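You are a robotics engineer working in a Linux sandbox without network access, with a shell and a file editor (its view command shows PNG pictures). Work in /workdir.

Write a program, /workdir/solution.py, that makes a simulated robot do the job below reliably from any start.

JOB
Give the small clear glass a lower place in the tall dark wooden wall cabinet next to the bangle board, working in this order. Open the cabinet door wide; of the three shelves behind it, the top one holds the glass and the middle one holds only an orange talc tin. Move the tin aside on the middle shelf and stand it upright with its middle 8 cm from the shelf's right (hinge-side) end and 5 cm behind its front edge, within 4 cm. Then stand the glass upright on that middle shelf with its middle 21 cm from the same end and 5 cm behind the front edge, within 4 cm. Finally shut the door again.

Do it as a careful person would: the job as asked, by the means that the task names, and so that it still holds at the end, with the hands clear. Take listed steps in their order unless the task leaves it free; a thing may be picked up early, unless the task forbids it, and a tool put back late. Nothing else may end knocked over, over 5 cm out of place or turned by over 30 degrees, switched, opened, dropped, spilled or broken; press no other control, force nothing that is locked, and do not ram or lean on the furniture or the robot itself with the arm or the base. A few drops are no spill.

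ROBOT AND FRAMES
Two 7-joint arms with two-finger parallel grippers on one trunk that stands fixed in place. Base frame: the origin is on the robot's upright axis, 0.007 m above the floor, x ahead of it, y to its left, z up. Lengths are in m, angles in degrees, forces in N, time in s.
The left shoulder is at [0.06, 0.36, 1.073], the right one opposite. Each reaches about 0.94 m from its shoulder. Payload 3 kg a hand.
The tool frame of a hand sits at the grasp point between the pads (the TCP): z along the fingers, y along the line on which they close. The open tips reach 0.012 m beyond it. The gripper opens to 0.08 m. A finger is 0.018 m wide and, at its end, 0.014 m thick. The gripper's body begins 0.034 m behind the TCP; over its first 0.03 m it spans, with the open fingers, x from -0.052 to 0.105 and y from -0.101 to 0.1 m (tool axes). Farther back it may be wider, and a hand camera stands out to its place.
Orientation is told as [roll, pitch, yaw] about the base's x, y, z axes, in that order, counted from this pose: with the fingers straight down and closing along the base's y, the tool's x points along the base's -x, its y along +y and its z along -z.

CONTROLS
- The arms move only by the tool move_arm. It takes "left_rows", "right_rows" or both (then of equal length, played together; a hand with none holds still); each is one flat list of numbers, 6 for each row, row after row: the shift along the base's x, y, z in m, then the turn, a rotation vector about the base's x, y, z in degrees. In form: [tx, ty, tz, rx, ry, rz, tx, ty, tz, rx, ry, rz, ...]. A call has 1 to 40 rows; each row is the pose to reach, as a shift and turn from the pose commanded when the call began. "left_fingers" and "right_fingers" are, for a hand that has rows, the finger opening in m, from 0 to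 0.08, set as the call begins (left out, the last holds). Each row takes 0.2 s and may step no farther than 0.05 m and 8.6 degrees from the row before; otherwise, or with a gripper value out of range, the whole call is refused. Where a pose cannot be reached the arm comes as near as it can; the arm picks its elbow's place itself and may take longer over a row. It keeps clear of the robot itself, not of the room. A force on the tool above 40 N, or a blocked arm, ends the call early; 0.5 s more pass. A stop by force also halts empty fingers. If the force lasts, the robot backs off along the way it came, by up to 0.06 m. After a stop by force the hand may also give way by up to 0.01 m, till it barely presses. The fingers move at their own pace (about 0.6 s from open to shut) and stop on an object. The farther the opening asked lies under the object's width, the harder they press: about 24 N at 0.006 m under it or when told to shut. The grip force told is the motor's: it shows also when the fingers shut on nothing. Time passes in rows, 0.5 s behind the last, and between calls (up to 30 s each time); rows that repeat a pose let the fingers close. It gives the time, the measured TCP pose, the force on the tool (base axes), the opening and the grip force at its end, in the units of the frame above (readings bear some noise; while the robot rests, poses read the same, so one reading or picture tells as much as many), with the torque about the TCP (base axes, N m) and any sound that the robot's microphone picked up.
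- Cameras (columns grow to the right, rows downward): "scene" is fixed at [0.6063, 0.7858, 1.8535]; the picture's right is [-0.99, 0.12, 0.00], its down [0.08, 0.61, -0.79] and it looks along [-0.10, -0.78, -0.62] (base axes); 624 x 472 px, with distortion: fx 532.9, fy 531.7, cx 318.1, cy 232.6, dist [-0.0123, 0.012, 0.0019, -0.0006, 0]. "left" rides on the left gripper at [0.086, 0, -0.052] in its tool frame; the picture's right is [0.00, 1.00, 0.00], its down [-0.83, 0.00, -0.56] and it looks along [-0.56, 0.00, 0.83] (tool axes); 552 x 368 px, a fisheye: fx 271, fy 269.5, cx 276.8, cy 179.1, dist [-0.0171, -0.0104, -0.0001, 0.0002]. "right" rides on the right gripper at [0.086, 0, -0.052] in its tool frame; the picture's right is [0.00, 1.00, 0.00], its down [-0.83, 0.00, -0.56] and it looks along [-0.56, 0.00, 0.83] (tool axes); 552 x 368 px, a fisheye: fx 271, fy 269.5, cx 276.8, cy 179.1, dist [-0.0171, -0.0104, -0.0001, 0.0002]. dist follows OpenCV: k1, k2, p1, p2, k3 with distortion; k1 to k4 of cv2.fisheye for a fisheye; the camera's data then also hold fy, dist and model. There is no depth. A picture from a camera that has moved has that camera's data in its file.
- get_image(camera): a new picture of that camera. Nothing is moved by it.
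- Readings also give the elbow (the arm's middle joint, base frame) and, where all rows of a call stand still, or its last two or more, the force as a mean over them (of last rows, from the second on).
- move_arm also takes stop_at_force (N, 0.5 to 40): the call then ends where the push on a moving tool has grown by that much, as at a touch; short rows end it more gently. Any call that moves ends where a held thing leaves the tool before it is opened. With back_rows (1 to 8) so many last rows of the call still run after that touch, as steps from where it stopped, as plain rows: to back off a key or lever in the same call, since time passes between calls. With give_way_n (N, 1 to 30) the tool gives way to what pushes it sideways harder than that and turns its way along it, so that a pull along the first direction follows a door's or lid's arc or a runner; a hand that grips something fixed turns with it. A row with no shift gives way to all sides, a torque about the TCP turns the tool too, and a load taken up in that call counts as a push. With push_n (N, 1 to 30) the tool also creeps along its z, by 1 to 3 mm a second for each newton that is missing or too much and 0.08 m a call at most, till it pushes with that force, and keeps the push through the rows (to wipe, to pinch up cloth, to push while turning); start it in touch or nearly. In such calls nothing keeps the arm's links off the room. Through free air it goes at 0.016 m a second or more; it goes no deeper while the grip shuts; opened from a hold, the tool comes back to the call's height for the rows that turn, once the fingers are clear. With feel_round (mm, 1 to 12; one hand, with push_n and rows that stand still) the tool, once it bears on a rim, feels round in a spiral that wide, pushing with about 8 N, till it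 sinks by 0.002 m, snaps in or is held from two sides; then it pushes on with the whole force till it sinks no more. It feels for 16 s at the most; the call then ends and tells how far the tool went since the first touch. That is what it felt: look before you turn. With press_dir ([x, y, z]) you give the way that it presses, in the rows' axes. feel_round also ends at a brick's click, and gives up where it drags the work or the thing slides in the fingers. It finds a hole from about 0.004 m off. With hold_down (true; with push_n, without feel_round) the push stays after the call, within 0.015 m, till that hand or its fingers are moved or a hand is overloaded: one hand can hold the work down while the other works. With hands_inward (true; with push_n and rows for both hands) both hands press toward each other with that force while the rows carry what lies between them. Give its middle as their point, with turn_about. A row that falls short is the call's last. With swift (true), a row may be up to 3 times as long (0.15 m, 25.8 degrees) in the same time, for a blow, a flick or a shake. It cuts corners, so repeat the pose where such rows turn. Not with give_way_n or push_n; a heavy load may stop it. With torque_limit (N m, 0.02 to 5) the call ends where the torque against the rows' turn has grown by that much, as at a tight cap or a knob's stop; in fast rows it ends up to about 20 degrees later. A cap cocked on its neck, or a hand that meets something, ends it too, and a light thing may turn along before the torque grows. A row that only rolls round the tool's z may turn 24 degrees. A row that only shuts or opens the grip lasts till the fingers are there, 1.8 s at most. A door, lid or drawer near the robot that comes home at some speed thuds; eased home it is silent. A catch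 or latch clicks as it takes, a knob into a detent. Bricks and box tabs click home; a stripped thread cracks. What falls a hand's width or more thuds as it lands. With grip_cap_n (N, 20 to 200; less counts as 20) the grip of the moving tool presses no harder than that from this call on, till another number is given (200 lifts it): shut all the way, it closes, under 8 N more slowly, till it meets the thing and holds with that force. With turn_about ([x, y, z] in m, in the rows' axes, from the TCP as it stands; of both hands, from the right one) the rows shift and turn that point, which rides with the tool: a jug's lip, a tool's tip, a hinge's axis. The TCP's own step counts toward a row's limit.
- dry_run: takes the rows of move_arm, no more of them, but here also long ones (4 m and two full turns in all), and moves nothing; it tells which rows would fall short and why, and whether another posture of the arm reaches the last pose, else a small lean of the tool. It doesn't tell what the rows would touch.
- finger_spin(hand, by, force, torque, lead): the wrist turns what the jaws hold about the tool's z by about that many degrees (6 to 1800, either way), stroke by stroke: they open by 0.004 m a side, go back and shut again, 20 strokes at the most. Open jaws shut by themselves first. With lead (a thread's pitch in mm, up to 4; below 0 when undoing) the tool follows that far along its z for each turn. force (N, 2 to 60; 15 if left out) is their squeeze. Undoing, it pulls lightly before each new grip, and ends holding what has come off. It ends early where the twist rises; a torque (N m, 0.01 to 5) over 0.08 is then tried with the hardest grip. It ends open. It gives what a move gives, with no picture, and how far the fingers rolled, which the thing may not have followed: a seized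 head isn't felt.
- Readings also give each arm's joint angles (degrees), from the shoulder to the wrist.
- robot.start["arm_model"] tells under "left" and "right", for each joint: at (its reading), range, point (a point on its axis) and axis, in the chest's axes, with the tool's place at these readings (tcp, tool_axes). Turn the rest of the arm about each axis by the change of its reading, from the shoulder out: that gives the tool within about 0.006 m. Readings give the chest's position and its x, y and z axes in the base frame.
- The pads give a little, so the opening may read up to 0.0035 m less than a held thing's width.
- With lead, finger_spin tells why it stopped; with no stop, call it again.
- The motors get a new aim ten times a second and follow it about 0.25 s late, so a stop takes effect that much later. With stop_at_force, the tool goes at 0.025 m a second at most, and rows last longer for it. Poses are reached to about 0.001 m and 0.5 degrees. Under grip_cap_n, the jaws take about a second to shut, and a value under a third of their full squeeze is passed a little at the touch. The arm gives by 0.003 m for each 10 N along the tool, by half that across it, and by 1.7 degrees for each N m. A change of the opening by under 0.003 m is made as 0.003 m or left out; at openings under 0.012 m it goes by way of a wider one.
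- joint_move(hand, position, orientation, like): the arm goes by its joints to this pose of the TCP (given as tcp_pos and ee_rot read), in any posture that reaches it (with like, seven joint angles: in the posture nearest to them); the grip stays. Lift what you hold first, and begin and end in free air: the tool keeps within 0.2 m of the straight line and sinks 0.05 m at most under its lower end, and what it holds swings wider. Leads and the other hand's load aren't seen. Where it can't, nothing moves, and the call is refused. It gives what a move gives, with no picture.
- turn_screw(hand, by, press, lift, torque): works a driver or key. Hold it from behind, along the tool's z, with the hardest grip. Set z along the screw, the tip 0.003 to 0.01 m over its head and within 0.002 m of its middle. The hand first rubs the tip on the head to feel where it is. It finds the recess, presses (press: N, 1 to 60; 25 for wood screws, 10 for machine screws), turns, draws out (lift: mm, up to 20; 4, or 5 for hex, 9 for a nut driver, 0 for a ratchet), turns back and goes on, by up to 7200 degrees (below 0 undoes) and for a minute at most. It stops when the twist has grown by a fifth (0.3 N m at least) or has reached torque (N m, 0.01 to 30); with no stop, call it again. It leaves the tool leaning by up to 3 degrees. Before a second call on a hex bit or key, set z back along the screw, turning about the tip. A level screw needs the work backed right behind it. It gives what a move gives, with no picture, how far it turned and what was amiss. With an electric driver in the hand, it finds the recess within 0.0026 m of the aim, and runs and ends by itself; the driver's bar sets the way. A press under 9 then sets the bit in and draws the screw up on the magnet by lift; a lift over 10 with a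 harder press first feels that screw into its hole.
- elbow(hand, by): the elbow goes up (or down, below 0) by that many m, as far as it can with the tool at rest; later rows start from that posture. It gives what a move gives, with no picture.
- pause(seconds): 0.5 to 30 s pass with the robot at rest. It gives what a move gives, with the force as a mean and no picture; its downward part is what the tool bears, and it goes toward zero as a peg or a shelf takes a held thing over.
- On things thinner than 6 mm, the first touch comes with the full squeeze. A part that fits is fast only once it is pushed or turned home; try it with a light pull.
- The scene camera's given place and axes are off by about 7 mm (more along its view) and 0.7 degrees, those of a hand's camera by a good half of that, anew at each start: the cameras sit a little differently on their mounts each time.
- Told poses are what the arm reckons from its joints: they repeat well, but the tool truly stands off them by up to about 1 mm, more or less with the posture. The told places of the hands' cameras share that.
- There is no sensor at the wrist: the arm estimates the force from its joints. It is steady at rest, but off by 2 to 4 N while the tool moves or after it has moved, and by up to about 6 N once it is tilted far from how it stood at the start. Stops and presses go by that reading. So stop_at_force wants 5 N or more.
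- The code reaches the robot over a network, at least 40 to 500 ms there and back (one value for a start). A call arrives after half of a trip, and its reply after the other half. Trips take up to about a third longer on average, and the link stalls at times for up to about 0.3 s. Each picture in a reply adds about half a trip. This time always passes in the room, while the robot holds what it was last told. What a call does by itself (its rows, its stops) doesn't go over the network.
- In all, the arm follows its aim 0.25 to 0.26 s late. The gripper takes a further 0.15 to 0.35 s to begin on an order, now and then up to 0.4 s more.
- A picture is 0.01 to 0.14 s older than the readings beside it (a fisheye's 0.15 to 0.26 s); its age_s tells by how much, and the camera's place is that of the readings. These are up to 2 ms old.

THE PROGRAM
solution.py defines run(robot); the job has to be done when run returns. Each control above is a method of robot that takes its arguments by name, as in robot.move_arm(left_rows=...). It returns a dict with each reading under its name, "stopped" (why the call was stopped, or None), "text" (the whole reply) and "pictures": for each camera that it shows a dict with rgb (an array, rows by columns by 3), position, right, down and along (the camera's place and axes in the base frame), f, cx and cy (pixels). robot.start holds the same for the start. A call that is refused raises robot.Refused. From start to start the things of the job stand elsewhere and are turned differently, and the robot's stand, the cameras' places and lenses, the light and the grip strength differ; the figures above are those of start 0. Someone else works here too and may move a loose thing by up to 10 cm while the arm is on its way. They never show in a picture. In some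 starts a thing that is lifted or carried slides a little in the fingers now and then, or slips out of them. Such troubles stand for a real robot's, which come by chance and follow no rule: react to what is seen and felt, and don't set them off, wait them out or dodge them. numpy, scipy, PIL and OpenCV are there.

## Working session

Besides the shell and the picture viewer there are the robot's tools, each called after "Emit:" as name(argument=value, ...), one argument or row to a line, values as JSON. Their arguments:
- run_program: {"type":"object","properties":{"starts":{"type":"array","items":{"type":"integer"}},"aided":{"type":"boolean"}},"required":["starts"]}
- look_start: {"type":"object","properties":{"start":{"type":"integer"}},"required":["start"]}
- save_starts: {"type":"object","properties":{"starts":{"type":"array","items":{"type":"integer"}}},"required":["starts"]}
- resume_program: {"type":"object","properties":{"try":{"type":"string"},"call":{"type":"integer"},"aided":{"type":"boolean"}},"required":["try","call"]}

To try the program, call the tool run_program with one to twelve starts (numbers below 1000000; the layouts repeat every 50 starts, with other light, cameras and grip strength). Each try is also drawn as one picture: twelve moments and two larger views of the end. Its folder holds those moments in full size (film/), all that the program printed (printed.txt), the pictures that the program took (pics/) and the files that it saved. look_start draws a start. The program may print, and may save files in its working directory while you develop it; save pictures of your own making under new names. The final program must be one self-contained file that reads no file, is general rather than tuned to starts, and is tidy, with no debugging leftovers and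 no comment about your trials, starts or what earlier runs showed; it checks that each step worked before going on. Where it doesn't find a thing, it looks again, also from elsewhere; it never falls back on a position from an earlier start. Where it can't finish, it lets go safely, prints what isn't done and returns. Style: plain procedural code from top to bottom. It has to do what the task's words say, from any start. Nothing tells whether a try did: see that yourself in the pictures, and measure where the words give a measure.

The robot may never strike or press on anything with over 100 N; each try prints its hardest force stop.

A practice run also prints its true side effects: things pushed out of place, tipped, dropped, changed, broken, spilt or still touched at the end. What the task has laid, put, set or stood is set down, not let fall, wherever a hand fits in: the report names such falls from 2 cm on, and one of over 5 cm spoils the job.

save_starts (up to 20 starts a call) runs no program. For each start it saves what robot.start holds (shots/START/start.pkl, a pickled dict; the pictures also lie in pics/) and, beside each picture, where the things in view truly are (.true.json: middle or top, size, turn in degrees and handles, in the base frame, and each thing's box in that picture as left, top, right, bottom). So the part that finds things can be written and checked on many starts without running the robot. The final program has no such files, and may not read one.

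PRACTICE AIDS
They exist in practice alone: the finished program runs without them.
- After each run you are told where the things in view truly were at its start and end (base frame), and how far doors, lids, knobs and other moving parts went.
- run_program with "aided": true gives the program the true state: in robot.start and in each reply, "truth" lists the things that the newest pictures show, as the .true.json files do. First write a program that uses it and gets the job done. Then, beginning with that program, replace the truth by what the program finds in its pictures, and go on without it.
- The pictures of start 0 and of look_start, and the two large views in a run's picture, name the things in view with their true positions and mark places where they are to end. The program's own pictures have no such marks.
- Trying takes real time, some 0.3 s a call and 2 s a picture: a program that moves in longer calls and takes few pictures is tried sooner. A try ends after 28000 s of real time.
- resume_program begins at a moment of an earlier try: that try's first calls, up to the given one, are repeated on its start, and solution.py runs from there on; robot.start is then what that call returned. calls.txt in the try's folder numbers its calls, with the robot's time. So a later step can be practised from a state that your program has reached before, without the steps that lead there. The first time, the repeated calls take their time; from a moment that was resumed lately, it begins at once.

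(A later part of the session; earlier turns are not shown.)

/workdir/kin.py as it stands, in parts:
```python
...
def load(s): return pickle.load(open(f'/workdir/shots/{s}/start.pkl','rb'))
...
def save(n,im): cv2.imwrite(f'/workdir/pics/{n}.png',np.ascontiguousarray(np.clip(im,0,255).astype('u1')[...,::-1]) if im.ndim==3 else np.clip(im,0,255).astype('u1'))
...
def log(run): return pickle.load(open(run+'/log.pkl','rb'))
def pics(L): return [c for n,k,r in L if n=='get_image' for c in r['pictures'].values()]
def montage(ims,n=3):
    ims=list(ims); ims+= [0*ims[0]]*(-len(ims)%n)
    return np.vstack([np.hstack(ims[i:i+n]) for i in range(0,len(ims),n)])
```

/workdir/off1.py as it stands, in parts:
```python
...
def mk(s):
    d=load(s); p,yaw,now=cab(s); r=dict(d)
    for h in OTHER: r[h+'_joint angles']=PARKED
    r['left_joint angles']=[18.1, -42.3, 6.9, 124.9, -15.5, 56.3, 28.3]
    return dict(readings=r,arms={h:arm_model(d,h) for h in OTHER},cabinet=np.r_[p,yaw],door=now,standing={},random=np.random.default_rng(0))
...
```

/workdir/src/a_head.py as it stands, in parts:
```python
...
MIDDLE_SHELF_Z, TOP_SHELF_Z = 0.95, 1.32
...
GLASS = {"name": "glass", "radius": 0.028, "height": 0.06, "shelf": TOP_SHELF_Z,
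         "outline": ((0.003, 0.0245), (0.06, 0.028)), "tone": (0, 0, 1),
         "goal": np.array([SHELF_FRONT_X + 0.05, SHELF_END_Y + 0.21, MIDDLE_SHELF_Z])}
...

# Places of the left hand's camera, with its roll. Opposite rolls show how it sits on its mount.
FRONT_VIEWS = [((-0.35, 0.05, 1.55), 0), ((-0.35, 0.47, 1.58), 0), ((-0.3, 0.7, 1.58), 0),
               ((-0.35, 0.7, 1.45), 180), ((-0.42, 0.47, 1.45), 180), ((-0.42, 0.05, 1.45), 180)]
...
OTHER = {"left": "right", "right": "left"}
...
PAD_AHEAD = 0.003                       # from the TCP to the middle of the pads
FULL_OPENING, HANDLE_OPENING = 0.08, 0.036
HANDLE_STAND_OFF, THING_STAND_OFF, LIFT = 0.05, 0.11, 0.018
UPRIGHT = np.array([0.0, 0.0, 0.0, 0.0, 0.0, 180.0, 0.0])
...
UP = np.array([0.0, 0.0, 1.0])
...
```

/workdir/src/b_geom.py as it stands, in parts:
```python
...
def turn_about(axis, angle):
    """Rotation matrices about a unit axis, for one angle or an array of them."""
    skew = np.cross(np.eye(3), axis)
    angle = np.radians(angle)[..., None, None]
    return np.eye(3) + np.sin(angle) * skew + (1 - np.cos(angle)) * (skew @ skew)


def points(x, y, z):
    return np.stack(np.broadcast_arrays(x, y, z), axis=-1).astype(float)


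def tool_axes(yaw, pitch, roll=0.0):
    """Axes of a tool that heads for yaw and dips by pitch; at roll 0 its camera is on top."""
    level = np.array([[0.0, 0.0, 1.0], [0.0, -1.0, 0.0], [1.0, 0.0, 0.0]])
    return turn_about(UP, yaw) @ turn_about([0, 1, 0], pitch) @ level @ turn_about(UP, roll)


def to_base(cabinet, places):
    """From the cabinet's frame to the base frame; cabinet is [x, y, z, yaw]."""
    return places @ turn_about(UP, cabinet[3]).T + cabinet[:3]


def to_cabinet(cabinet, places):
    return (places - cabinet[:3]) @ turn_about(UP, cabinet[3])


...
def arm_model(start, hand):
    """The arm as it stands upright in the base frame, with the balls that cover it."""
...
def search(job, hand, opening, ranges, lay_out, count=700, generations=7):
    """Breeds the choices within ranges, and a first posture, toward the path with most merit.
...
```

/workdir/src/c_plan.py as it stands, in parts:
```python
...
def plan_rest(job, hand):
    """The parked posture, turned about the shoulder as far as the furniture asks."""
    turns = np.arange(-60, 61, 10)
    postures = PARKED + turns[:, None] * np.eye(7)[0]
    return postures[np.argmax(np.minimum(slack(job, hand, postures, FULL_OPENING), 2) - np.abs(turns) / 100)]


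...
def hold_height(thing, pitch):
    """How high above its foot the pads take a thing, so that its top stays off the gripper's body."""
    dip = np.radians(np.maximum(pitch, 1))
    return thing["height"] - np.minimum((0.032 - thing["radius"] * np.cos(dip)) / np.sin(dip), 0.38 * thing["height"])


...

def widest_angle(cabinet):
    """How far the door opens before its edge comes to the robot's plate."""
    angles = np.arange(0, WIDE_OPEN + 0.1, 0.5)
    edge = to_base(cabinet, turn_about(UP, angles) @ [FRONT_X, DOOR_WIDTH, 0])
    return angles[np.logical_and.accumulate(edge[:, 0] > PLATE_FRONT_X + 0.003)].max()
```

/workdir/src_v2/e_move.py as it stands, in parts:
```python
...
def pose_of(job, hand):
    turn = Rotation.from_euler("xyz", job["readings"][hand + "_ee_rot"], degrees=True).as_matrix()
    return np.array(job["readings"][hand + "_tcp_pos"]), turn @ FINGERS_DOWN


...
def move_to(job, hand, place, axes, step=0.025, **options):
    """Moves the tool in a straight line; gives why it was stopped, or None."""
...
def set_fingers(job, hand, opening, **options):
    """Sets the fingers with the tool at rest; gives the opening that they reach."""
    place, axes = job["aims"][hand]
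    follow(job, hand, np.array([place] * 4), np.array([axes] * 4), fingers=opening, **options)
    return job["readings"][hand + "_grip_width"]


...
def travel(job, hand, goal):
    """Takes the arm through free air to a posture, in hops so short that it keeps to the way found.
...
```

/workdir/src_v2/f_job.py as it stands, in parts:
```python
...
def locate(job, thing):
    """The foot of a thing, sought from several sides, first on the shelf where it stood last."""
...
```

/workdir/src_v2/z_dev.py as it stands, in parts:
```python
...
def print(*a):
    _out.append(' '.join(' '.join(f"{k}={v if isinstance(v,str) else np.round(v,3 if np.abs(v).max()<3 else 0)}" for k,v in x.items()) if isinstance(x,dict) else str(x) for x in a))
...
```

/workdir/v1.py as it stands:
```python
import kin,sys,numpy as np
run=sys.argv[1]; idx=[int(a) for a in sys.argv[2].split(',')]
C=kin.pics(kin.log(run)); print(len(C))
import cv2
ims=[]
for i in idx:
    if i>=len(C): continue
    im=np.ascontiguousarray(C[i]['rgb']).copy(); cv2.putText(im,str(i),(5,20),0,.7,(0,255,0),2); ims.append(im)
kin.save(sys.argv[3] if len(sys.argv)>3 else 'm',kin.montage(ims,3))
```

```bash
cd /workdir && export OMP_NUM_THREADS=1 OPENBLAS_NUM_THREADS=1 && cat > map2.py <<'E'
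import sys,pickle
from off1 import *
import off1
P=[(.070,.055),(.099,.065),(.114,.08),(.091,.086),(.076,.044),(.135,.09)]
out={}
for s in range(int(sys.argv[1]),40,2):
    job=mk(s); off1.WIDE_OPEN=109.; job['door']=widest_angle(job['cabinet']); c=job['cabinet']
    job['standing']['c1']=(np.array([.064,.246,1.32]),.024,.17);job['standing']['c2']=(np.array([.064,.32,1.32]),.024,.17)
    for hand in ('left','right'):
      job['readings'][OTHER[hand]+'_joint angles']=plan_rest(job,OTHER[hand])
      for tech in ('side','tip10','tip20','wall','bell'):
        for p in P:
            foot=np.r_[p,1.32]
            def lay(w):
                A=tool_axes(c[3]+w['take'],w['pitch'],90*np.sign(w['flip']) if tech=='bell' else 0*w['flip']); H=turn_about(UP,w['take'])
                if tech=='side': pl=to_base(c,foot+points(0,0,hold_height(GLASS,w['pitch'])))-.003*A[...,2]
                elif tech[:3]=='tip': pl=to_base(c,foot+.043*UP)-int(tech[3:])/1e3*A[...,2]
                elif tech=='wall': pl=to_base(c,foot+.058*UP+.027*H[...,1])
                else: pl=to_base(c,foot+.058*UP-.027*H[...,0])
                return (pl,A),0*w['take']
            b=search(job,hand,.03 if tech in('wall','bell') else .072,{'pitch':(28,80) if tech in('wall','bell') else (-10,60),'take':(-80,30),'flip':(-1,1)},lay,300,5)
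            out[s,hand,tech,p]=(b['slack'],b['take'],b['pitch'],b['flip'])
    out[s]=(c,job['door'])
pickle.dump(out,open('/tmp/map2_%s.pkl'%sys.argv[1],'wb'))
E
time (python map2.py 0 & python map2.py 1; wait)
cat > map2s.py <<'E'
import pickle,numpy as np
np.set_printoptions(suppress=True,precision=2)
o={**pickle.load(open('/tmp/map2_0.pkl','rb')),**pickle.load(open('/tmp/map2_1.pkl','rb'))}
P=[(.070,.055),(.099,.065),(.114,.08),(.091,.086),(.076,.044),(.135,.09)]
T=[(h,t) for h in ('left','right') for t in ('side','tip10','tip20','wall','bell')]
print(' '*28,*['%-6s'%(h[0]+t) for h,t in T])
for s in range(40):
    c,d=o[s]; print('%2d %.2f %5.2f %4d door %3d '%(s,c[0],c[1],c[3],d),*[''.join('#' if o[s,h,t,p][0]>.6 else '+' if o[s,h,t,p][0]>.2 else '.' for p in P) for h,t in T])
E
python map2s.py
```

```text
                             lside  ltip10 ltip20 lwall  lbell  rside  rtip10 rtip20 rwall  rbell 
 0 0.74 -0.12   -3 door 109  ##+++. ###+#. #+++#+ ...... ##.##. ...... ...... +..+.. ...... +###..
 1 0.70 -0.03    4 door 109  ###### ###### ###### ###### ###### ...... ...... +..... ...... +#.#..
 2 0.73 -0.12   -1 door 109  ##+++. ###+#+ ##++#+ ...+.. #####. ...+.. ..+... #.++.+ ...... ####..
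 3 0.74 -0.22    5 door 109  ...... ...... #..+.. ...... ...... ..++++ +.++++ #.++++ .+##.# ######
 4 0.72 -0.13   -5 door 109  ##+++. ###+#+ #+++#+ ...+.. #####. ...... ...... +..+.. ...... +###..
 5 0.76 -0.16   -1 door 109  ...... #..+.. #..++. ...... ...... ...+.. ..++.. #.++.+ ...... ####+.
 6 0.72 -0.09    3 door 109  ###### ###+## ##++#+ ##+++. #####+ ...... ...... #..+.+ ...... ####+.
 7 0.69 -0.11    0 door 109  ###### ###### ###+#+ ##++++ ###### ..++.+ +.+..+ #.++++ ...+.. ####+.
 8 0.61  0.33   38 door 109  ###### ###### ###### ###### ###### ...... ...... ...... ...... ......
 9 0.76 -0.12    2 door 109  ##+++. ###+#. #+++#+ ...... ##.##. ...... ...... +.++.. ...... ####..
10 0.72 -0.04    3 door 109  ###### ###### ###+## ##++#+ ###### ...... ...... ...... ...... ...#..
11 0.72 -0.04    5 door 109  ###### ###### ###### ##++#+ ###### ...... ...... +..... ...... +#+#..
12 0.74 -0.16   -5 door 109  ...+.. #..... #..+#. ...... #..... ...... ..+... #.++.+ ...... ####..
13 0.68 -0.24   -7 door 109  #..+.. #..++. #.++#. ...... #..#.. .+++++ +.++.+ #.++++ .+##.# ######
14 0.74 -0.15    1 door 109  #+.+.. ###+#. #+++#. ...... #..##. ..++.. +.++.+ #.++++ ...+.. ####+.
15 0.64 -0.16   -1 door 109  ###### ###### ###### ###+#+ ###### ..++++ +.++.+ #.++++ .+##.# ######
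16 0.60 -0.14    3 door  78  #+##+# ####+# ###### ####+# ###### ...... ...... ...... ...... ......
17 0.67 -0.11    5 door 109  ###### ###### ###### ###### ###### ..++++ +.++++ #.++++ .+##.# ######
18 0.72 -0.14    0 door 109  ###+#+ ###+#+ ##++#+ #..+.. #####. +.++.+ +.++.+ #.++++ ..#+.. #####+
19 0.66 -0.21   -3 door 109  ###+#+ ###+#+ ##++#+ #+.+.. #####. .+++++ +.++++ #.++++ .+##.# ######
20 0.71 -0.12    0 door 109  ###+#+ ###+#+ ##++#+ #+.+.. #####. ..++.+ +.+..+ #.++.+ ...... ####+.
21 0.67 -0.28   -1 door 109  ...... #..... #..++. ...... ...... #+++++ ++++++ #+++++ ++##+# ######
22 0.72 -0.16    4 door 109  ###+#+ ##+.#+ ##++#+ ...+.. ##+##. ..++.+ +.++.+ #.++++ .+#+.# ######
23 0.73 -0.19   -2 door 109  ...... #..+.. #..++. ...... ...... ..++.+ +.++.+ #.++++ ..#+.. #####+
24 0.64 -0.20   -3 door 109  ###### ###### ###+#+ ##++++ ###### ++++++ +.++++ #.++++ .+##.# ######
25 0.77 -0.16   -1 door 109  ...... ...... #..... ...... ...... ...... ...... +..... ...... ##+#..
26 0.69 -0.06    2 door 109  ###### ###### ###### ###+#+ ###### ...... ...... +..+.. ...... +###..
27 0.72 -0.16   -4 door 109  #+++.. ##+.#. #+++#+ ...... ##.##. ..+..+ +.++.+ #.++++ ...... ####+.
28 0.68 -0.10    5 door 109  ###### ###### ###### ###+#+ ###### +.++.+ +.+..+ #.++++ .+#+.# ######
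29 0.72 -0.27    2 door 109  ...... ...... ...... ...... ...... ++++++ +.++++ #.++++ .+##.# ######
30 0.74 -0.11    6 door 109  ###+#+ ###.#+ ##++#+ #..+.. #####. ...+.. +.++.+ #.++.+ ...... ####+.
31 0.70 -0.19    1 door 109  ###+#+ ###+#+ ##++#+ #..+.. #####. ..++++ +.++.+ #.++++ .+##.# ######
32 0.73 -0.18    1 door 109  #..+.. #+.++. #.++#. ...... #..#.. ..++.+ +.++.+ #.++++ .+#+.. ######
33 0.72 -0.28    0 door 109  ...... ...... ...... ...... ...... .+++++ +.++++ #.++++ .+##.# ######
34 0.60 -0.10   -1 door  81  ####+# ####+# ###### ####+# ###### ...... ...... ...... ...... ......
35 0.77  0.14    0 door 109  ###### ###+## ##++#+ ##++++ ###### ...... ...... ...... ...... ......
36 0.74 -0.12   -4 door 109  #..+.. #++.+. #.++#. ...... #..##. ...... ...... ...... ...... ++.#..
37 0.69 -0.20   -6 door 109  #..+.. ##++#. #.++#. ...... #..##. ..++.+ +.++.+ #.++++ .+##.# ######
38 0.68 -0.17   -5 door 109  ###+#+ ###+#+ ##++#+ #+.+.. #####. ..++.+ +.++++ #.++++ .+#+.# ######
39 0.78 -0.16    1 door 109  ...... ...... #..... ...... ...... ...... ...... +..+.. ...... ##+#..
real	5m3.399s
user	9m47.726s
sys	0m9.411s
```

```bash
cd /workdir && grep -n -A16 'carry glass' runs/020_start20/dev.txt | cut -c1-170; grep -n 'grip_cap_n.: 30\|grip_cap_n=30\|grip_cap' runs/020_start20/calls.txt | cut -c1-200; head -5 runs/020_start20/calls.txt | cut -c1-200
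```

```text
153:!carry glass [0.073 0.14  1.32 ] pitch=15.0 take=-0.719 slant=0.322 put=-3.0 out=-22.0 down=-0.549 out x=-0.072 out y=0.01 down y=0.24 hand=left posture=[ -43.   35. 
154-   156 move l 227.2 [0.6068, 0.0632, 1.4902] [ -68   28  124   98  -98   58 -105] F [0.0, 2.7, -1.4] w 0.0801 0.0 [95.0] 
155-   157 join l 229.1 [0.6427, 0.0474, 1.4388] [ -57   30  112   98 -101   57 -102] F [-1.0, 2.8, -1.8] w 0.0801 0.1 [95.0] 
156-   158 join l 230.4 [0.6705, 0.0149, 1.3693] [-46  25  96  97 -98  52 -98] F [0.5, 0.5, -0.9] w 0.0801 0.0 [95.0] 
157-replay [1.1179]
158-   160 picture 24 [('c tin', [0.791, -0.037, 1.019], 0), ('glass', [0.785, 0.013, 1.357], 0), ('c tin', [0.789, 0.01, 1.782], 0), ('c tin', [0.783, -0.054, 1.782], 0)
159-see glass [0.074 0.14  1.32 ] 1.0 0.59 [-0.1 -0.1  0.5]
160-   161 move l 234.1 [0.7061, 0.0144, 1.3696] [ -36   28   87   90 -100   51 -100] F [0.1, 2.0, -3.4] w 0.0801 0.1 [95.0] 
161-   163 picture 25 [('c tin', [0.791, -0.037, 1.019], 0), ('glass', [0.785, 0.013, 1.357], 0), ('c tin', [0.789, 0.01, 1.782], 0), ('c tin', [0.789, 0.075, 1.782], 0),
162-see glass [0.0745 0.14   1.32  ] 1.0 0.49 [ 0.4 -0.1  0.5]
163-   164 move l 237.2 [0.7348, 0.014, 1.3688] [ -29   32   81   84 -102   51 -103] F [-2.2, 2.8, -1.6] w 0.0801 0.0 [95.0] 
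164-   166 picture 26 [('c tin', [0.791, -0.037, 1.019], 0), ('glass', [0.785, 0.013, 1.357], 0), ('c tin', [0.789, 0.01, 1.782], 0), ('c tin', [0.789, 0.075, 1.782], 0),
165-see glass [0.074  0.1405 1.32  ] 1.0 0.49 [-0.   0.4  0.5]
166-   167 move l 241.1 [0.7821, 0.0142, 1.3696] [ -19   40   76   73 -105   52 -109] F [-0.8, 2.5, -1.8] w 0.0801 0.1 [95.0] 
167-   169 picture 27 [('glass', [0.785, 0.013, 1.357], 0), ('c tin', [0.789, 0.01, 1.782], 0), ('c tin', [0.789, 0.075, 1.782], 0), ('c tin', [0.783, -0.054, 1.782], 0)]
168-   170 move l 244.8 [0.7819, 0.014, 1.3696] [ -19   40   76   73 -105   52 -109] F [-1.2, 2.6, -1.8] w 0.054 28.0 [95.0] 
169-   171 move l 246.3 [0.7821, 0.0135, 1.3817] [ -18   40   76   71 -104   52 -111] F [-1.4, 2.0, -1.6] w 0.054 27.2 [95.0] 
1 1.2 s move_arm
2 4.0 s move_arm
3 5.1 s pause
4 5.2 s get_image
5 6.4 s pause
```

```bash
cd /workdir && grep ' 241.1 s' runs/020_start20/calls.txt; cat > solution.py <<'E'
import numpy as np
def g(robot):
    return [(t['centre'],t['tilt']) for t in robot.get_image(camera='left')['truth'] if t['name']=='blending glass']
def run(robot):
    print(g(robot))
    robot.move_arm(left_rows=[0,0,0.012,0,0,0])
    for d in (-0.012,-0.004,-0.004,-0.004,0.01):
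        r=robot.move_arm(left_rows=[v for k in range(1,5) for v in (0,d*k/4,0,0,0,0)],stop_at_force=10)
        print(r['left_tcp_pos'],r['stopped'],g(robot))
E
```

```text
167 241.1 s move_arm
```

Emit:
resume_program(
  try="020_start20",
  call=167,
  aided=true,
)

```text
start 20: the program ran to its end; ended at 251 s after 12 calls; force stops 0; side effects: none; picture: runs/021_start20/film.png
truly, at the start (base frame, m): dark cabinet door middle [0.726, 0.094, 1.119], turned to 0.0 degrees (shut 0.0, open 110.0); bangle middle [0.874, -0.278, 1.452], turned -91.0 degrees; bangle middle [0.909, -0.278, 1.282], turned -91.0 degrees; bangle middle [0.871, -0.558, 1.282], turned -91.0 degrees; bangle middle [0.909, -0.278, 1.452], turned -91.0 degrees; bangle middle [0.871, -0.558, 1.452], turned -91.0 degrees; bangle middle [0.906, -0.558, 1.282], turned -91.0 degrees; earring card middle [0.917, -0.279, 1.134], turned -91.0 degrees; bangle middle [0.906, -0.558, 1.452], turned -91.0 degrees; turntable switch middle [0.602, -0.345, 0.883], slid to -0.0 (shut 0.0, open 0.002); turntable plate middle [0.71, -0.346, 0.897], turned to -0.0 degrees (shut 0.0, open 360.0); earring card middle [0.914, -0.559, 1.134], turned -91.0 degrees; glass cleaner trigger middle [0.848, -0.588, 1.037], turned to -0.0 degrees (shut 0.0, open 20.0)
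truly, at the end (base frame, m): dark cabinet door middle [0.49, -0.128, 1.119], turned to 95.0 degrees (shut 0.0, open 110.0); talc tin middle [0.792, -0.038, 1.019], turned 161.0 degrees; dark cabinet middle shelf top [0.84, 0.092, 0.957], turned -91.0 degrees; blending glass middle [0.785, 0.005, 1.357], turned -91.0 degrees; body spray can middle [0.786, 0.12, 1.412], turned -88.0 degrees; body spray can middle [0.786, 0.194, 1.412], turned -92.0 degrees; face wash tube middle [0.78, 0.267, 1.402], turned -94.0 degrees; bangle middle [0.874, -0.278, 1.452], turned -91.0 degrees; bangle middle [0.909, -0.278, 1.452], turned -91.0 degrees; bangle middle [0.909, -0.278, 1.282], turned -91.0 degrees; soap box middle [0.826, 0.153, 1.724], turned -93.0 degrees; soap box middle [0.781, 0.153, 1.739], turned 1.0 degrees; talc tin middle [0.789, 0.01, 1.782], turned -90.0 degrees; earring card middle [0.917, -0.279, 1.134], turned -91.0 degrees; talc tin middle [0.783, -0.054, 1.782], turned -90.0 degrees; talc tin middle [0.789, 0.075, 1.782], turned -91.0 degrees
truly, parts that move: dark cabinet door turns from 0 (shut) to 110 (open) degrees: 0 at the start, 0 to 95 on the way, 95 at the end; turntable switch slides from 0 (shut) to 2 (open) mm: -0 at the start, -0 to -0 on the way, -0 at the end; turntable plate turns from 0 (shut) to 360 (open) degrees: -0 at the start, -0 to -0 on the way, -0 at the end; glass cleaner trigger turns from 0 (shut) to 20 (open) degrees: -0 at the start, -0 to -0 on the way, -0 at the end
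[([0.785, 0.013, 1.357], 0)]
[0.782, 0.0011, 1.3814] None [([0.785, 0.013, 1.357], 0)]
[0.7818, -0.0022, 1.3807] None [([0.784, 0.01, 1.357], 0)]
[0.782, -0.0061, 1.3813] None [([0.784, 0.006, 1.357], 0)]
[0.7831, -0.0073, 1.3817] None [([0.785, 0.005, 1.357], 0)]
[0.7824, -0.0002, 1.3816] None [([0.785, 0.005, 1.357], 0)]
```

```bash
cd /workdir && cat > solution.py <<'E'
import numpy as np
def g(robot):
    return [(t['centre'],t['tilt']) for t in robot.get_image(camera='left')['truth'] if t['name']=='blending glass']
def mv(robot,d,n=4,**k):
    r=robot.move_arm(left_rows=[float(v) for i in range(1,n+1) for v in np.array(d)*i/n],stop_at_force=8,**k)
    print(r['left_tcp_pos'],r['left_force'],r['stopped'],g(robot))
def run(robot):
    mv(robot,[-.014,0,.04,0,0,0])
    mv(robot,[0,.034,0,0,15,0],left_fingers=.05)
    mv(robot,[0,0,-.015,0,0,0])
    for d in (0.01,0.005,0.005,0.005,-0.012):
        mv(robot,[0,d,0,0,0,0])
    for d in (0.005,0.005,0.005,-0.015):
        mv(robot,[-d,0,0,0,0,0])
E
```

```text
(no output)
```

Emit:
resume_program(
  try="020_start20",
  call=167,
  aided=true,
)

```text
start 20: the program ran to its end; ended at 263 s after 24 calls; force stops 0; side effects: none; picture: runs/022_start20/film.png
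truly, at the start (base frame, m): dark cabinet door middle [0.726, 0.094, 1.119], turned to 0.0 degrees (shut 0.0, open 110.0); bangle middle [0.874, -0.278, 1.452], turned -91.0 degrees; bangle middle [0.909, -0.278, 1.282], turned -91.0 degrees; bangle middle [0.871, -0.558, 1.282], turned -91.0 degrees; bangle middle [0.909, -0.278, 1.452], turned -91.0 degrees; bangle middle [0.871, -0.558, 1.452], turned -91.0 degrees; bangle middle [0.906, -0.558, 1.282], turned -91.0 degrees; earring card middle [0.917, -0.279, 1.134], turned -91.0 degrees; bangle middle [0.906, -0.558, 1.452], turned -91.0 degrees; turntable switch middle [0.602, -0.345, 0.883], slid to -0.0 (shut 0.0, open 0.002); turntable plate middle [0.71, -0.346, 0.897], turned to -0.0 degrees (shut 0.0, open 360.0); earring card middle [0.914, -0.559, 1.134], turned -91.0 degrees; glass cleaner trigger middle [0.848, -0.588, 1.037], turned to -0.0 degrees (shut 0.0, open 20.0)
truly, at the end (base frame, m): dark cabinet door middle [0.49, -0.128, 1.119], turned to 95.0 degrees (shut 0.0, open 110.0); talc tin middle [0.792, -0.038, 1.019], turned 161.0 degrees; dark cabinet middle shelf top [0.84, 0.092, 0.957], turned -91.0 degrees; blending glass middle [0.773, 0.024, 1.357], turned -100.0 degrees; body spray can middle [0.788, 0.134, 1.412], turned -88.0 degrees; body spray can middle [0.786, 0.194, 1.412], turned -92.0 degrees; face wash tube middle [0.78, 0.267, 1.402], turned -94.0 degrees; soap box middle [0.826, 0.153, 1.724], turned -93.0 degrees; soap box middle [0.781, 0.153, 1.739], turned 1.0 degrees; bangle middle [0.874, -0.278, 1.452], turned -91.0 degrees; bangle middle [0.909, -0.278, 1.452], turned -91.0 degrees; bangle middle [0.909, -0.278, 1.282], turned -91.0 degrees; talc tin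 middle [0.789, 0.075, 1.782], turned -91.0 degrees; talc tin middle [0.789, 0.01, 1.782], turned -90.0 degrees; earring card middle [0.708, 0.434, 1.519], turned -91.0 degrees; talc tin middle [0.783, -0.054, 1.782], turned -90.0 degrees
truly, parts that move: dark cabinet door turns from 0 (shut) to 110 (open) degrees: 0 at the start, 0 to 95 on the way, 95 at the end; turntable switch slides from 0 (shut) to 2 (open) mm: -0 at the start, -0 to -0 on the way, -0 at the end; turntable plate turns from 0 (shut) to 360 (open) degrees: -0 at the start, -0 to -0 on the way, -0 at the end; glass cleaner trigger turns from 0 (shut) to 20 (open) degrees: -0 at the start, -0 to -0 on the way, -0 at the end
[0.7685, 0.0139, 1.4088] [2.9, 0.8, -1.8] None [([0.785, 0.013, 1.357], 0)]
[0.7677, 0.0471, 1.4095] [1.2, -0.1, -2.0] None [([0.785, 0.013, 1.357], 0)]
[0.7681, 0.0476, 1.3941] [0.7, 0.8, -0.9] None [([0.785, 0.013, 1.357], 0)]
[0.7679, 0.0579, 1.3946] [1.9, 0.5, -3.5] None [([0.781, 0.015, 1.357], 1)]
[0.7678, 0.062, 1.3947] [2.0, 0.7, -2.7] None [([0.779, 0.017, 1.358], 2)]
[0.7686, 0.0672, 1.3945] [1.3, 0.3, -2.0] None [([0.777, 0.02, 1.358], 3)]
[0.7683, 0.0725, 1.3946] [1.2, 0.7, -2.9] None [([0.775, 0.023, 1.359], 6)]
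[0.7685, 0.0604, 1.394] [1.3, 1.8, -4.6] None [([0.776, 0.022, 1.357], 0)]
[0.7631, 0.0611, 1.3945] [1.9, 0.5, -4.3] None [([0.776, 0.022, 1.357], 0)]
[0.7584, 0.0605, 1.3942] [2.1, 0.4, -3.1] None [([0.774, 0.023, 1.357], 1)]
[0.753, 0.06, 1.3944] [2.3, -0.2, -2.9] None [([0.772, 0.024, 1.358], 3)]
[0.768, 0.0603, 1.3942] [1.1, 1.3, -2.3] None [([0.773, 0.024, 1.357], 0)]
```

```bash
cd /workdir && export OMP_NUM_THREADS=1 OPENBLAS_NUM_THREADS=1 && cp src/c_plan.py c_plan_winding.py && cp src_v2/c_plan.py src/c_plan.py && python - <<'E'
s=open('src/c_plan.py').read()
s=s.replace("def widest_angle(",'''def pinch_pose(cabinet, foot, heading, pitch, roll):
    """Pose of a rolled tool whose upper finger lies over the glass's rim and whose lower one at its wall."""
    axes = tool_axes(cabinet[3] + heading, pitch, roll)
    upper = axes[..., 1] * np.sign(axes[..., 2:, 1])
    inward = upper * [1, 1, 0] / np.linalg.norm(upper[..., :2], axis=-1, keepdims=True)
    rim = to_base(cabinet, foot) + GLASS["height"] * UP - (GLASS["radius"] - 0.0015) * inward
    tips = rim - PINCH_DEPTH * (UP - 0.5 * upper[..., 2:] * upper)
    return tips - FINGERTIP * axes[..., 2], axes


def fetch_path(cabinet, foot, way):
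    """The path down on to the glass's rim (6 poses), over to HANDY_SPOT (10) and off it again (6)."""
    share = np.r_[[0] * 5, np.linspace(0, 1, 11), [1] * 6]
    places, axes = pinch_pose(cabinet, foot + share[:, None] * (HANDY_SPOT - foot), way["take"] + share * way["turn"],
                              way["pitch"], way["roll"] * np.sign(way["side"]))
    stand_off = np.r_[np.linspace(0.09, 0, 6), [0] * 9, np.linspace(0, 0.09, 7)]
    return places - stand_off[:, None] * axes[..., 2], axes


def plan_fetch(job, hand, foot):
    """How a hand pinches the glass by its rim and brings it to where it can be grasped."""
    ranges = {"take": (-60, 25), "turn": (-25, 40), "pitch": (26, 60), "roll": ROLLS, "side": (-1, 1)}

    def lay_out(way):
        return fetch_path(job["cabinet"], foot, way), way["pitch"] / 15

    return search(job, hand, PINCH_OPENING, ranges, lay_out)


def widest_angle(''')
open('src/c_plan.py','w').write(s)
s=open('src/a_head.py').read()
s=s.replace("FULL_OPENING, HANDLE_OPENING = 0.08, 0.036\n","FULL_OPENING, HANDLE_OPENING, PINCH_OPENING = 0.08, 0.036, 0.034\nFINGERTIP, PINCH_DEPTH, ROLLS = 0.012, 0.018, (90, 90)\n")
s=s.replace("\n# Places of the left hand's camera","HANDY_SPOT = np.array([0.067, 0.138, TOP_SHELF_Z])      # where the gripper fits between the door and the cans\n\n# Places of the left hand's camera")
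open('src/a_head.py','w').write(s)
E
cat > harness.py <<'E'


import sys, re; sys.path.insert(0, '/workdir'); import kin
def resume_job(robot, run):
    n = int(run.split('start')[1]); st = kin.log('/workdir/runs/' + run)[0][2]
    l = [l for l in open(f'/workdir/runs/{run}/dev.txt') if l.startswith('!survey')][-1]; a = re.findall(r'\[([^\]]*)\]', l)
    D = [t for t in st['truth'] if t['name'] == 'dark cabinet door'][0]; p = np.array(D['pivot']); h = np.array(D['handles'][0])
    cabinet = np.r_[p, np.degrees(np.arctan2(-(h-p)[0], (h-p)[1])) - D['now'] - 4.6] + np.array(a[1].split(), float) / [1e3, 1e3, 1e3, 1]
    job = {"robot": robot, "readings": dict(st, **robot.pause(seconds=0.5)), "random": np.random.default_rng(0),
           "arms": {hand: arm_model(st, hand) for hand in OTHER}, "cabinet": cabinet, "door": 95.0, "standing": {}, "views": [],
           "mount": np.array(a[2].split(), float) / np.repeat([1e3, 1], 3)}
    job["aims"] = {hand: pose_of(job, hand) for hand in OTHER}
    return job
def glass_now(job, hand='left'):
    T = job['robot'].get_image(camera=hand)['truth']
    return [((to_cabinet(job['cabinet'], np.array(t['centre'])) - .03 * UP).round(3).tolist(), t['tilt']) for t in T if t['name'] == 'blending glass']
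E
cat > t1.py <<'E'
def _run(robot):
    job = resume_job(robot, '019_start7'); hand = 'left'
    foot = locate(job, GLASS); del job['standing']['glass']
    way = plan_fetch(job, hand, foot); print('!!', way)
    set_fingers(job, hand, PINCH_OPENING)
    travel(job, hand, way['posture'])
    P, A = fetch_path(job['cabinet'], foot, way)
    def say(n): print('!!', n, job['readings'][hand + '_grip_width'], job['readings'][hand + '_grip_force'], job['readings'][hand + '_force'], job['readings']['stopped'], glass_now(job, hand))
    say('before')
    move_to(job, hand, P[5], A[5], stop_at_force=8); say('at')
    for w in (0.022, 0.016, 0.010, 0.0):
        set_fingers(job, hand, w, grip_cap_n=20); say('close')
    move_to(job, hand, P[15], A[15], step=.01); say('moved')
    for w in (0.007, 0.011, 0.015, 0.02, PINCH_OPENING):
        set_fingers(job, hand, w); say('open')
    move_to(job, hand, P[-1], A[-1], step=.01); say('off')
E
cat > tb.sh <<'E'
cd /workdir; cat src/[a-f]_*.py src/z_dev.py harness.py $1 > solution.py
E
sh tb.sh t1.py; sed -n 170,172p runs/019_start7/dev.txt | cut -c1-100; sed -n 168,176p runs/019_start7/calls.txt
```

```text
   172 join l 244.6 [0.6231, 0.0662, 1.2404] [ -65   32  111  123 -116   60  -79] F [2.2, -0.5, 2.6]
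   173 join l 245.9 [0.5893, 0.0832, 1.1181] [ -64   34  104  138 -134   64  -59] F [1.3, 0.0, 0.5] 
   175 picture 27 [('c tin', [0.775, -0.02, 1.011], 0), ('glass', [0.762, -0.055, 1.349], 0)]
168 240.1 s get_image
169 241.7 s move_arm
170 242.9 s pause
171 243.0 s get_image
172 244.6 s joint_move
173 245.9 s joint_move
174 247.0 s pause
175 247.2 s get_image
176 249.1 s joint_move
```

Emit:
resume_program(
  try="019_start7",
  call=171,
  aided=true,
)

```text
start 7: the program ran to its end; ended at 300 s after 39 calls; force stops 0; side effects: none; picture: runs/023_start7/film.png
truly, at the start (base frame, m): dark cabinet door middle [0.671, 0.11, 1.111], turned to 9.6 degrees (shut 0.0, open 110.0); talc tin middle [0.764, 0.109, 1.011], turned -91.0 degrees; blending glass middle [0.753, 0.03, 1.349], turned -91.0 degrees
truly, at the end (base frame, m): dark cabinet door middle [0.471, -0.113, 1.111], turned to 95.4 degrees (shut 0.0, open 110.0); talc tin middle [0.774, -0.02, 1.011], turned -121.0 degrees; dark cabinet middle shelf top [0.822, 0.109, 0.949], turned -91.0 degrees; blending glass middle [0.789, -0.082, 1.349], turned -122.0 degrees; body spray can middle [0.755, 0.137, 1.404], turned -88.0 degrees; body spray can middle [0.754, 0.211, 1.404], turned -92.0 degrees; face wash tube middle [0.748, 0.284, 1.394], turned -94.0 degrees; soap box middle [0.762, 0.17, 1.716], turned -89.0 degrees; talc tin middle [0.771, 0.091, 1.774], turned -91.0 degrees; talc tin middle [0.771, 0.026, 1.774], turned -90.0 degrees; talc tin middle [0.765, -0.037, 1.774], turned -90.0 degrees; bangle middle [0.855, -0.262, 1.444], turned -91.0 degrees; bangle middle [0.89, -0.262, 1.444], turned -91.0 degrees; earring card middle [0.689, 0.45, 1.511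], turned -91.0 degrees; bangle middle [0.89, -0.262, 1.274], turned -91.0 degrees; necklace card middle [0.689, 0.45, 1.241], turned -91.0 degrees
truly, parts that move: dark cabinet door turns from 0 (shut) to 110 (open) degrees: 9.6 at the start, 9.6 to 95.4 on the way, 95.4 at the end; turntable switch slides from 0 (shut) to 2 (open) mm: -0 at the start, -0 to -0 on the way, -0 at the end; turntable plate turns from 0 (shut) to 360 (open) degrees: -0 at the start, -0 to -0 on the way, -0 at the end
!! take=-52.0 turn=31.0 pitch=47.0 roll=90.0 side=0.225 hand=left posture=[12. 25. 19. 45. 11. 71. 64.] slack=1.243 merit=22.0
!! before 0.0341 0.2 [-0.3, 0.2, -1.2] None [([0.071, 0.056, 1.319], 0)]
!! at 0.0341 0.0 [-0.8, 0.2, -0.8] None [([0.071, 0.056, 1.319], 0)]
!! close 0.0224 0.0 [-0.5, 0.7, -0.9] None [([0.071, 0.056, 1.319], 0)]
!! close 0.0161 0.1 [-0.5, 0.7, -0.8] None [([0.071, 0.056, 1.319], 0)]
!! close 0.0099 0.1 [-0.5, 0.3, -0.4] None [([0.098, 0.029, 1.319], 0)]
!! close 0.0 24.0 [-0.5, 0.4, -0.4] None [([0.098, 0.029, 1.319], 0)]
!! moved 0.0 23.8 [-0.3, -0.8, -1.1] None [([0.098, 0.029, 1.319], 0)]
!! open 0.0059 0.0 [-0.3, -0.7, -0.8] None [([0.098, 0.029, 1.319], 0)]
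!! open 0.011 0.1 [-0.3, -0.7, -1.0] None [([0.098, 0.029, 1.319], 0)]
!! open 0.015 0.1 [-0.4, -0.8, -1.0] None [([0.098, 0.029, 1.319], 0)]
!! open 0.02 0.0 [-0.4, -0.7, -0.9] None [([0.098, 0.029, 1.319], 0)]
!! open 0.0341 0.1 [-0.4, -0.8, -1.1] None [([0.098, 0.029, 1.319], 0)]
!! off 0.0341 0.1 [1.2, -1.4, -0.6] None [([0.098, 0.029, 1.319], 0)]
```

```bash
cd /workdir && python v1.py runs/023_start7 1,2,3,4,5,6 m; sed -n 3,22p runs/023_start7/dev.txt | cut -c1-210
```

```text
14
see first can [0.058 0.32  1.32 ] 1.0 1.0 [-0.5 -0.4  0.9]
see second can [0.061 0.247 1.32 ] 1.0 0.59 [-0.1  0.   0.9]
see glass [0.072 0.055 1.32 ] 1.0 0.66 [ 0.9 -0.6  0.9]
!! take=-52.0 turn=31.0 pitch=47.0 roll=90.0 side=0.225 hand=left posture=[12. 25. 19. 45. 11. 71. 64.] slack=1.243 merit=22.0
   5 move l 254.6 [0.5914, 0.081, 1.4852] [ -71   34  129  103 -100   62 -105] F [2.4, 0.6, 0.8] w 0.0341 0.1 [95.4] 
   6 join l 256.1 [0.5801, 0.1431, 1.5456] [ -67   27  129   84  -81   83 -104] F [0.0, 0.3, 0.7] w 0.0341 0.0 [95.4] 
   7 join l 257.5 [0.5096, 0.1664, 1.5739] [ -62   21  129   65  -64  104 -104] F [0.3, 1.1, 0.1] w 0.0341 0.2 [95.4] 
   8 join l 258.9 [0.3923, 0.1577, 1.5892] [ -58   13  129   45  -44  124 -104] F [-0.4, -0.6, -0.3] w 0.0341 0.0 [95.4] 
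   9 join l 260.4 [0.4521, 0.1418, 1.5715] [-51  15 113  46 -34 115 -76] F [-0.6, -1.4, -0.1] w 0.0341 0.1 [95.4] 
   10 join l 261.9 [0.5123, 0.1211, 1.5489] [-36  17  93  45 -25 107 -48] F [-1.0, -0.3, -0.5] w 0.0341 0.0 [95.4] 
   11 join l 263.6 [0.5693, 0.0954, 1.5209] [-24  19  73  45 -15  98 -21] F [0.7, -0.1, -0.2] w 0.0341 0.0 [95.4] 
   12 join l 265.1 [0.6227, 0.0688, 1.4901] [-13  21  57  45  -8  89   8] F [-0.2, 2.3, 0.0] w 0.0341 0.1 [95.4] 
   13 join l 266.6 [0.6693, 0.0425, 1.4611] [ 0 23 37 45  2 80 36] F [-1.2, -1.7, -0.3] w 0.0341 0.1 [95.4] 
   14 join l 268.1 [0.7072, 0.0185, 1.4402] [12 25 19 46 11 71 64] F [-0.3, 0.2, -1.2] w 0.0341 0.2 [95.4] 
   15 picture 1 [('c tin', [0.774, -0.02, 1.011], 0), ('glass', [0.762, -0.054, 1.349], 0), ('c tin', [0.771, 0.026, 1.774], 0), ('c tin', [0.765, -0.037, 1.774], 0), ('c tin', [0.771, 0.091, 1.774], 0)]
!! before 0.0341 0.2 [-0.3, 0.2, -1.2] None [([0.071, 0.056, 1.319], 0)]
   16 move l 272.6 [0.7449, -0.0303, 1.3753] [17 34 18 42  7 66 65] F [-0.8, 0.2, -0.8] w 0.0341 0.0 [95.4] 
   17 picture 2 [('c tin', [0.774, -0.02, 1.011], 0), ('glass', [0.762, -0.054, 1.349], 0), ('c tin', [0.765, -0.037, 1.774], 0), ('c tin', [0.771, 0.026, 1.774], 0), ('c tin', [0.771, 0.091, 1.774], 0)]
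!! at 0.0341 0.0 [-0.8, 0.2, -0.8] None [([0.071, 0.056, 1.319], 0)]
   18 move l 274.6 [0.7449, -0.0304, 1.3747] [17 34 18 43  7 65 65] F [-0.5, 0.7, -0.9] w 0.0224 0.0 [95.4] 
```

View /workdir/pics/m.png

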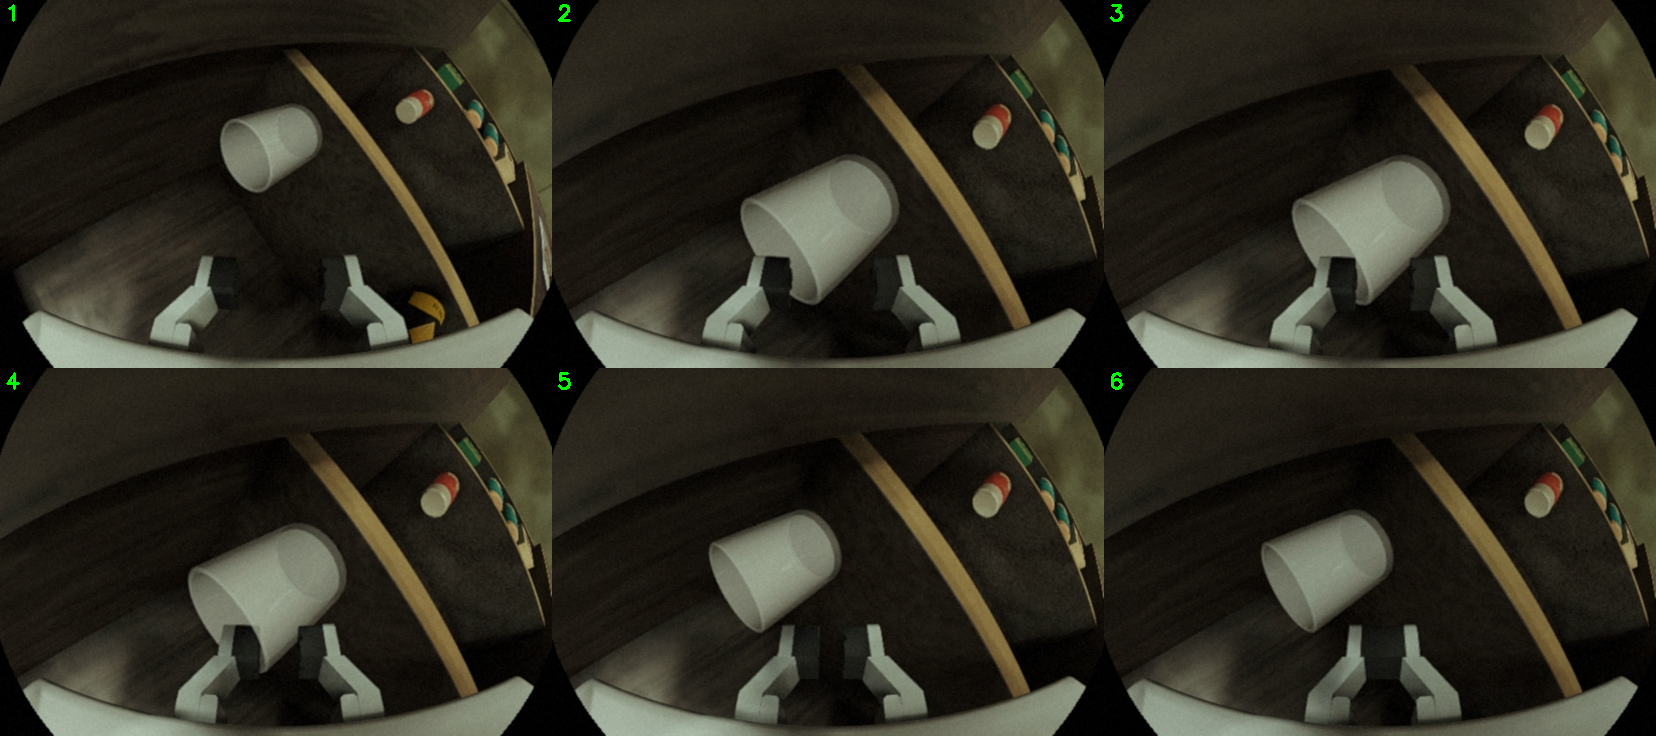

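```bash
cd /workdir && cat > t1.py <<'E'
def _run(robot):
    job = resume_job(robot, '019_start7'); hand = 'left'
    def say(n): print('!!', n, to_cabinet(job['cabinet'], pose_of(job, hand)[0]).round(3), job['readings']['stopped'] or '', glass_now(job, hand))
    p, A = job['aims'][hand]; h = A[:, 2] * [1, 1, 0]; h /= np.linalg.norm(h)
    for k in (12, 17, 22, 27):
        move_to(job, hand, p - k / 1e3 * h, A, step=.003, stop_at_force=8); say('pull')
    move_to(job, hand, p - .04 * h + .003 * UP, A, step=.003, stop_at_force=8); say('rise')
    move_to(job, hand, p - .02 * h + .003 * UP, A, step=.003, stop_at_force=8); say('relax')
E
sh tb.sh t1.py; grep -n '272.6' runs/023_start7/calls.txt
```

```text
187:187 272.6 s move_arm
```

Emit:
resume_program(
  try="023_start7",
  call=187,
  aided=true,
)

```text
start 7: the program ran to its end; ended at 286 s after 13 calls; force stops 0; side effects: none; picture: runs/024_start7/film.png
truly, at the start (base frame, m): dark cabinet door middle [0.671, 0.11, 1.111], turned to 9.6 degrees (shut 0.0, open 110.0); talc tin middle [0.764, 0.109, 1.011], turned -91.0 degrees; blending glass middle [0.753, 0.03, 1.349], turned -91.0 degrees
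truly, at the end (base frame, m): dark cabinet door middle [0.471, -0.113, 1.111], turned to 95.4 degrees (shut 0.0, open 110.0); talc tin middle [0.774, -0.02, 1.011], turned -121.0 degrees; dark cabinet middle shelf top [0.822, 0.109, 0.949], turned -91.0 degrees; blending glass middle [0.752, -0.039, 1.349], turned -85.0 degrees; body spray can middle [0.755, 0.137, 1.404], turned -88.0 degrees; body spray can middle [0.754, 0.211, 1.404], turned -92.0 degrees; bangle middle [0.855, -0.262, 1.444], turned -91.0 degrees; bangle middle [0.89, -0.262, 1.444], turned -91.0 degrees; bangle middle [0.89, -0.262, 1.274], turned -91.0 degrees; soap box middle [0.762, 0.17, 1.716], turned -89.0 degrees; earring card middle [0.898, -0.262, 1.126], turned -91.0 degrees; talc tin middle [0.765, -0.037, 1.774], turned -90.0 degrees; talc tin middle [0.771, 0.026, 1.774], turned -90.0 degrees; talc tin middle [0.771, 0.091, 1.774], turned -91.0 degrees; bangle middle [0.889, -0.402, 1.444], turned -91.0 degrees
truly, parts that move: dark cabinet door turns from 0 (shut) to 110 (open) degrees: 9.6 at the start, 9.6 to 95.4 on the way, 95.4 at the end
!! pull [0.046 0.089 1.375]  [([0.071, 0.056, 1.319], 0)]
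!! pull [0.042 0.093 1.375]  [([0.07, 0.059, 1.32], 1)]
!! pull [0.04  0.097 1.374]  [([0.066, 0.063, 1.32], 2)]
!! pull [0.037 0.1   1.375]  [([0.063, 0.067, 1.319], 0)]
!! rise [0.029 0.112 1.378]  [([0.06, 0.071, 1.319], 0)]
!! relax [0.041 0.096 1.378]  [([0.06, 0.071, 1.319], 0)]
```

```bash
cd /workdir && python - <<'E'
import kin,cv2,numpy as np
C=kin.pics(kin.log('runs/024_start7'))
kin.save('m',kin.montage([cv2.resize(c['rgb'][140:350,170:380],None,fx=2,fy=2,interpolation=cv2.INTER_CUBIC)*1.5 for c in C],3))
E
```

```text
(no output)
```

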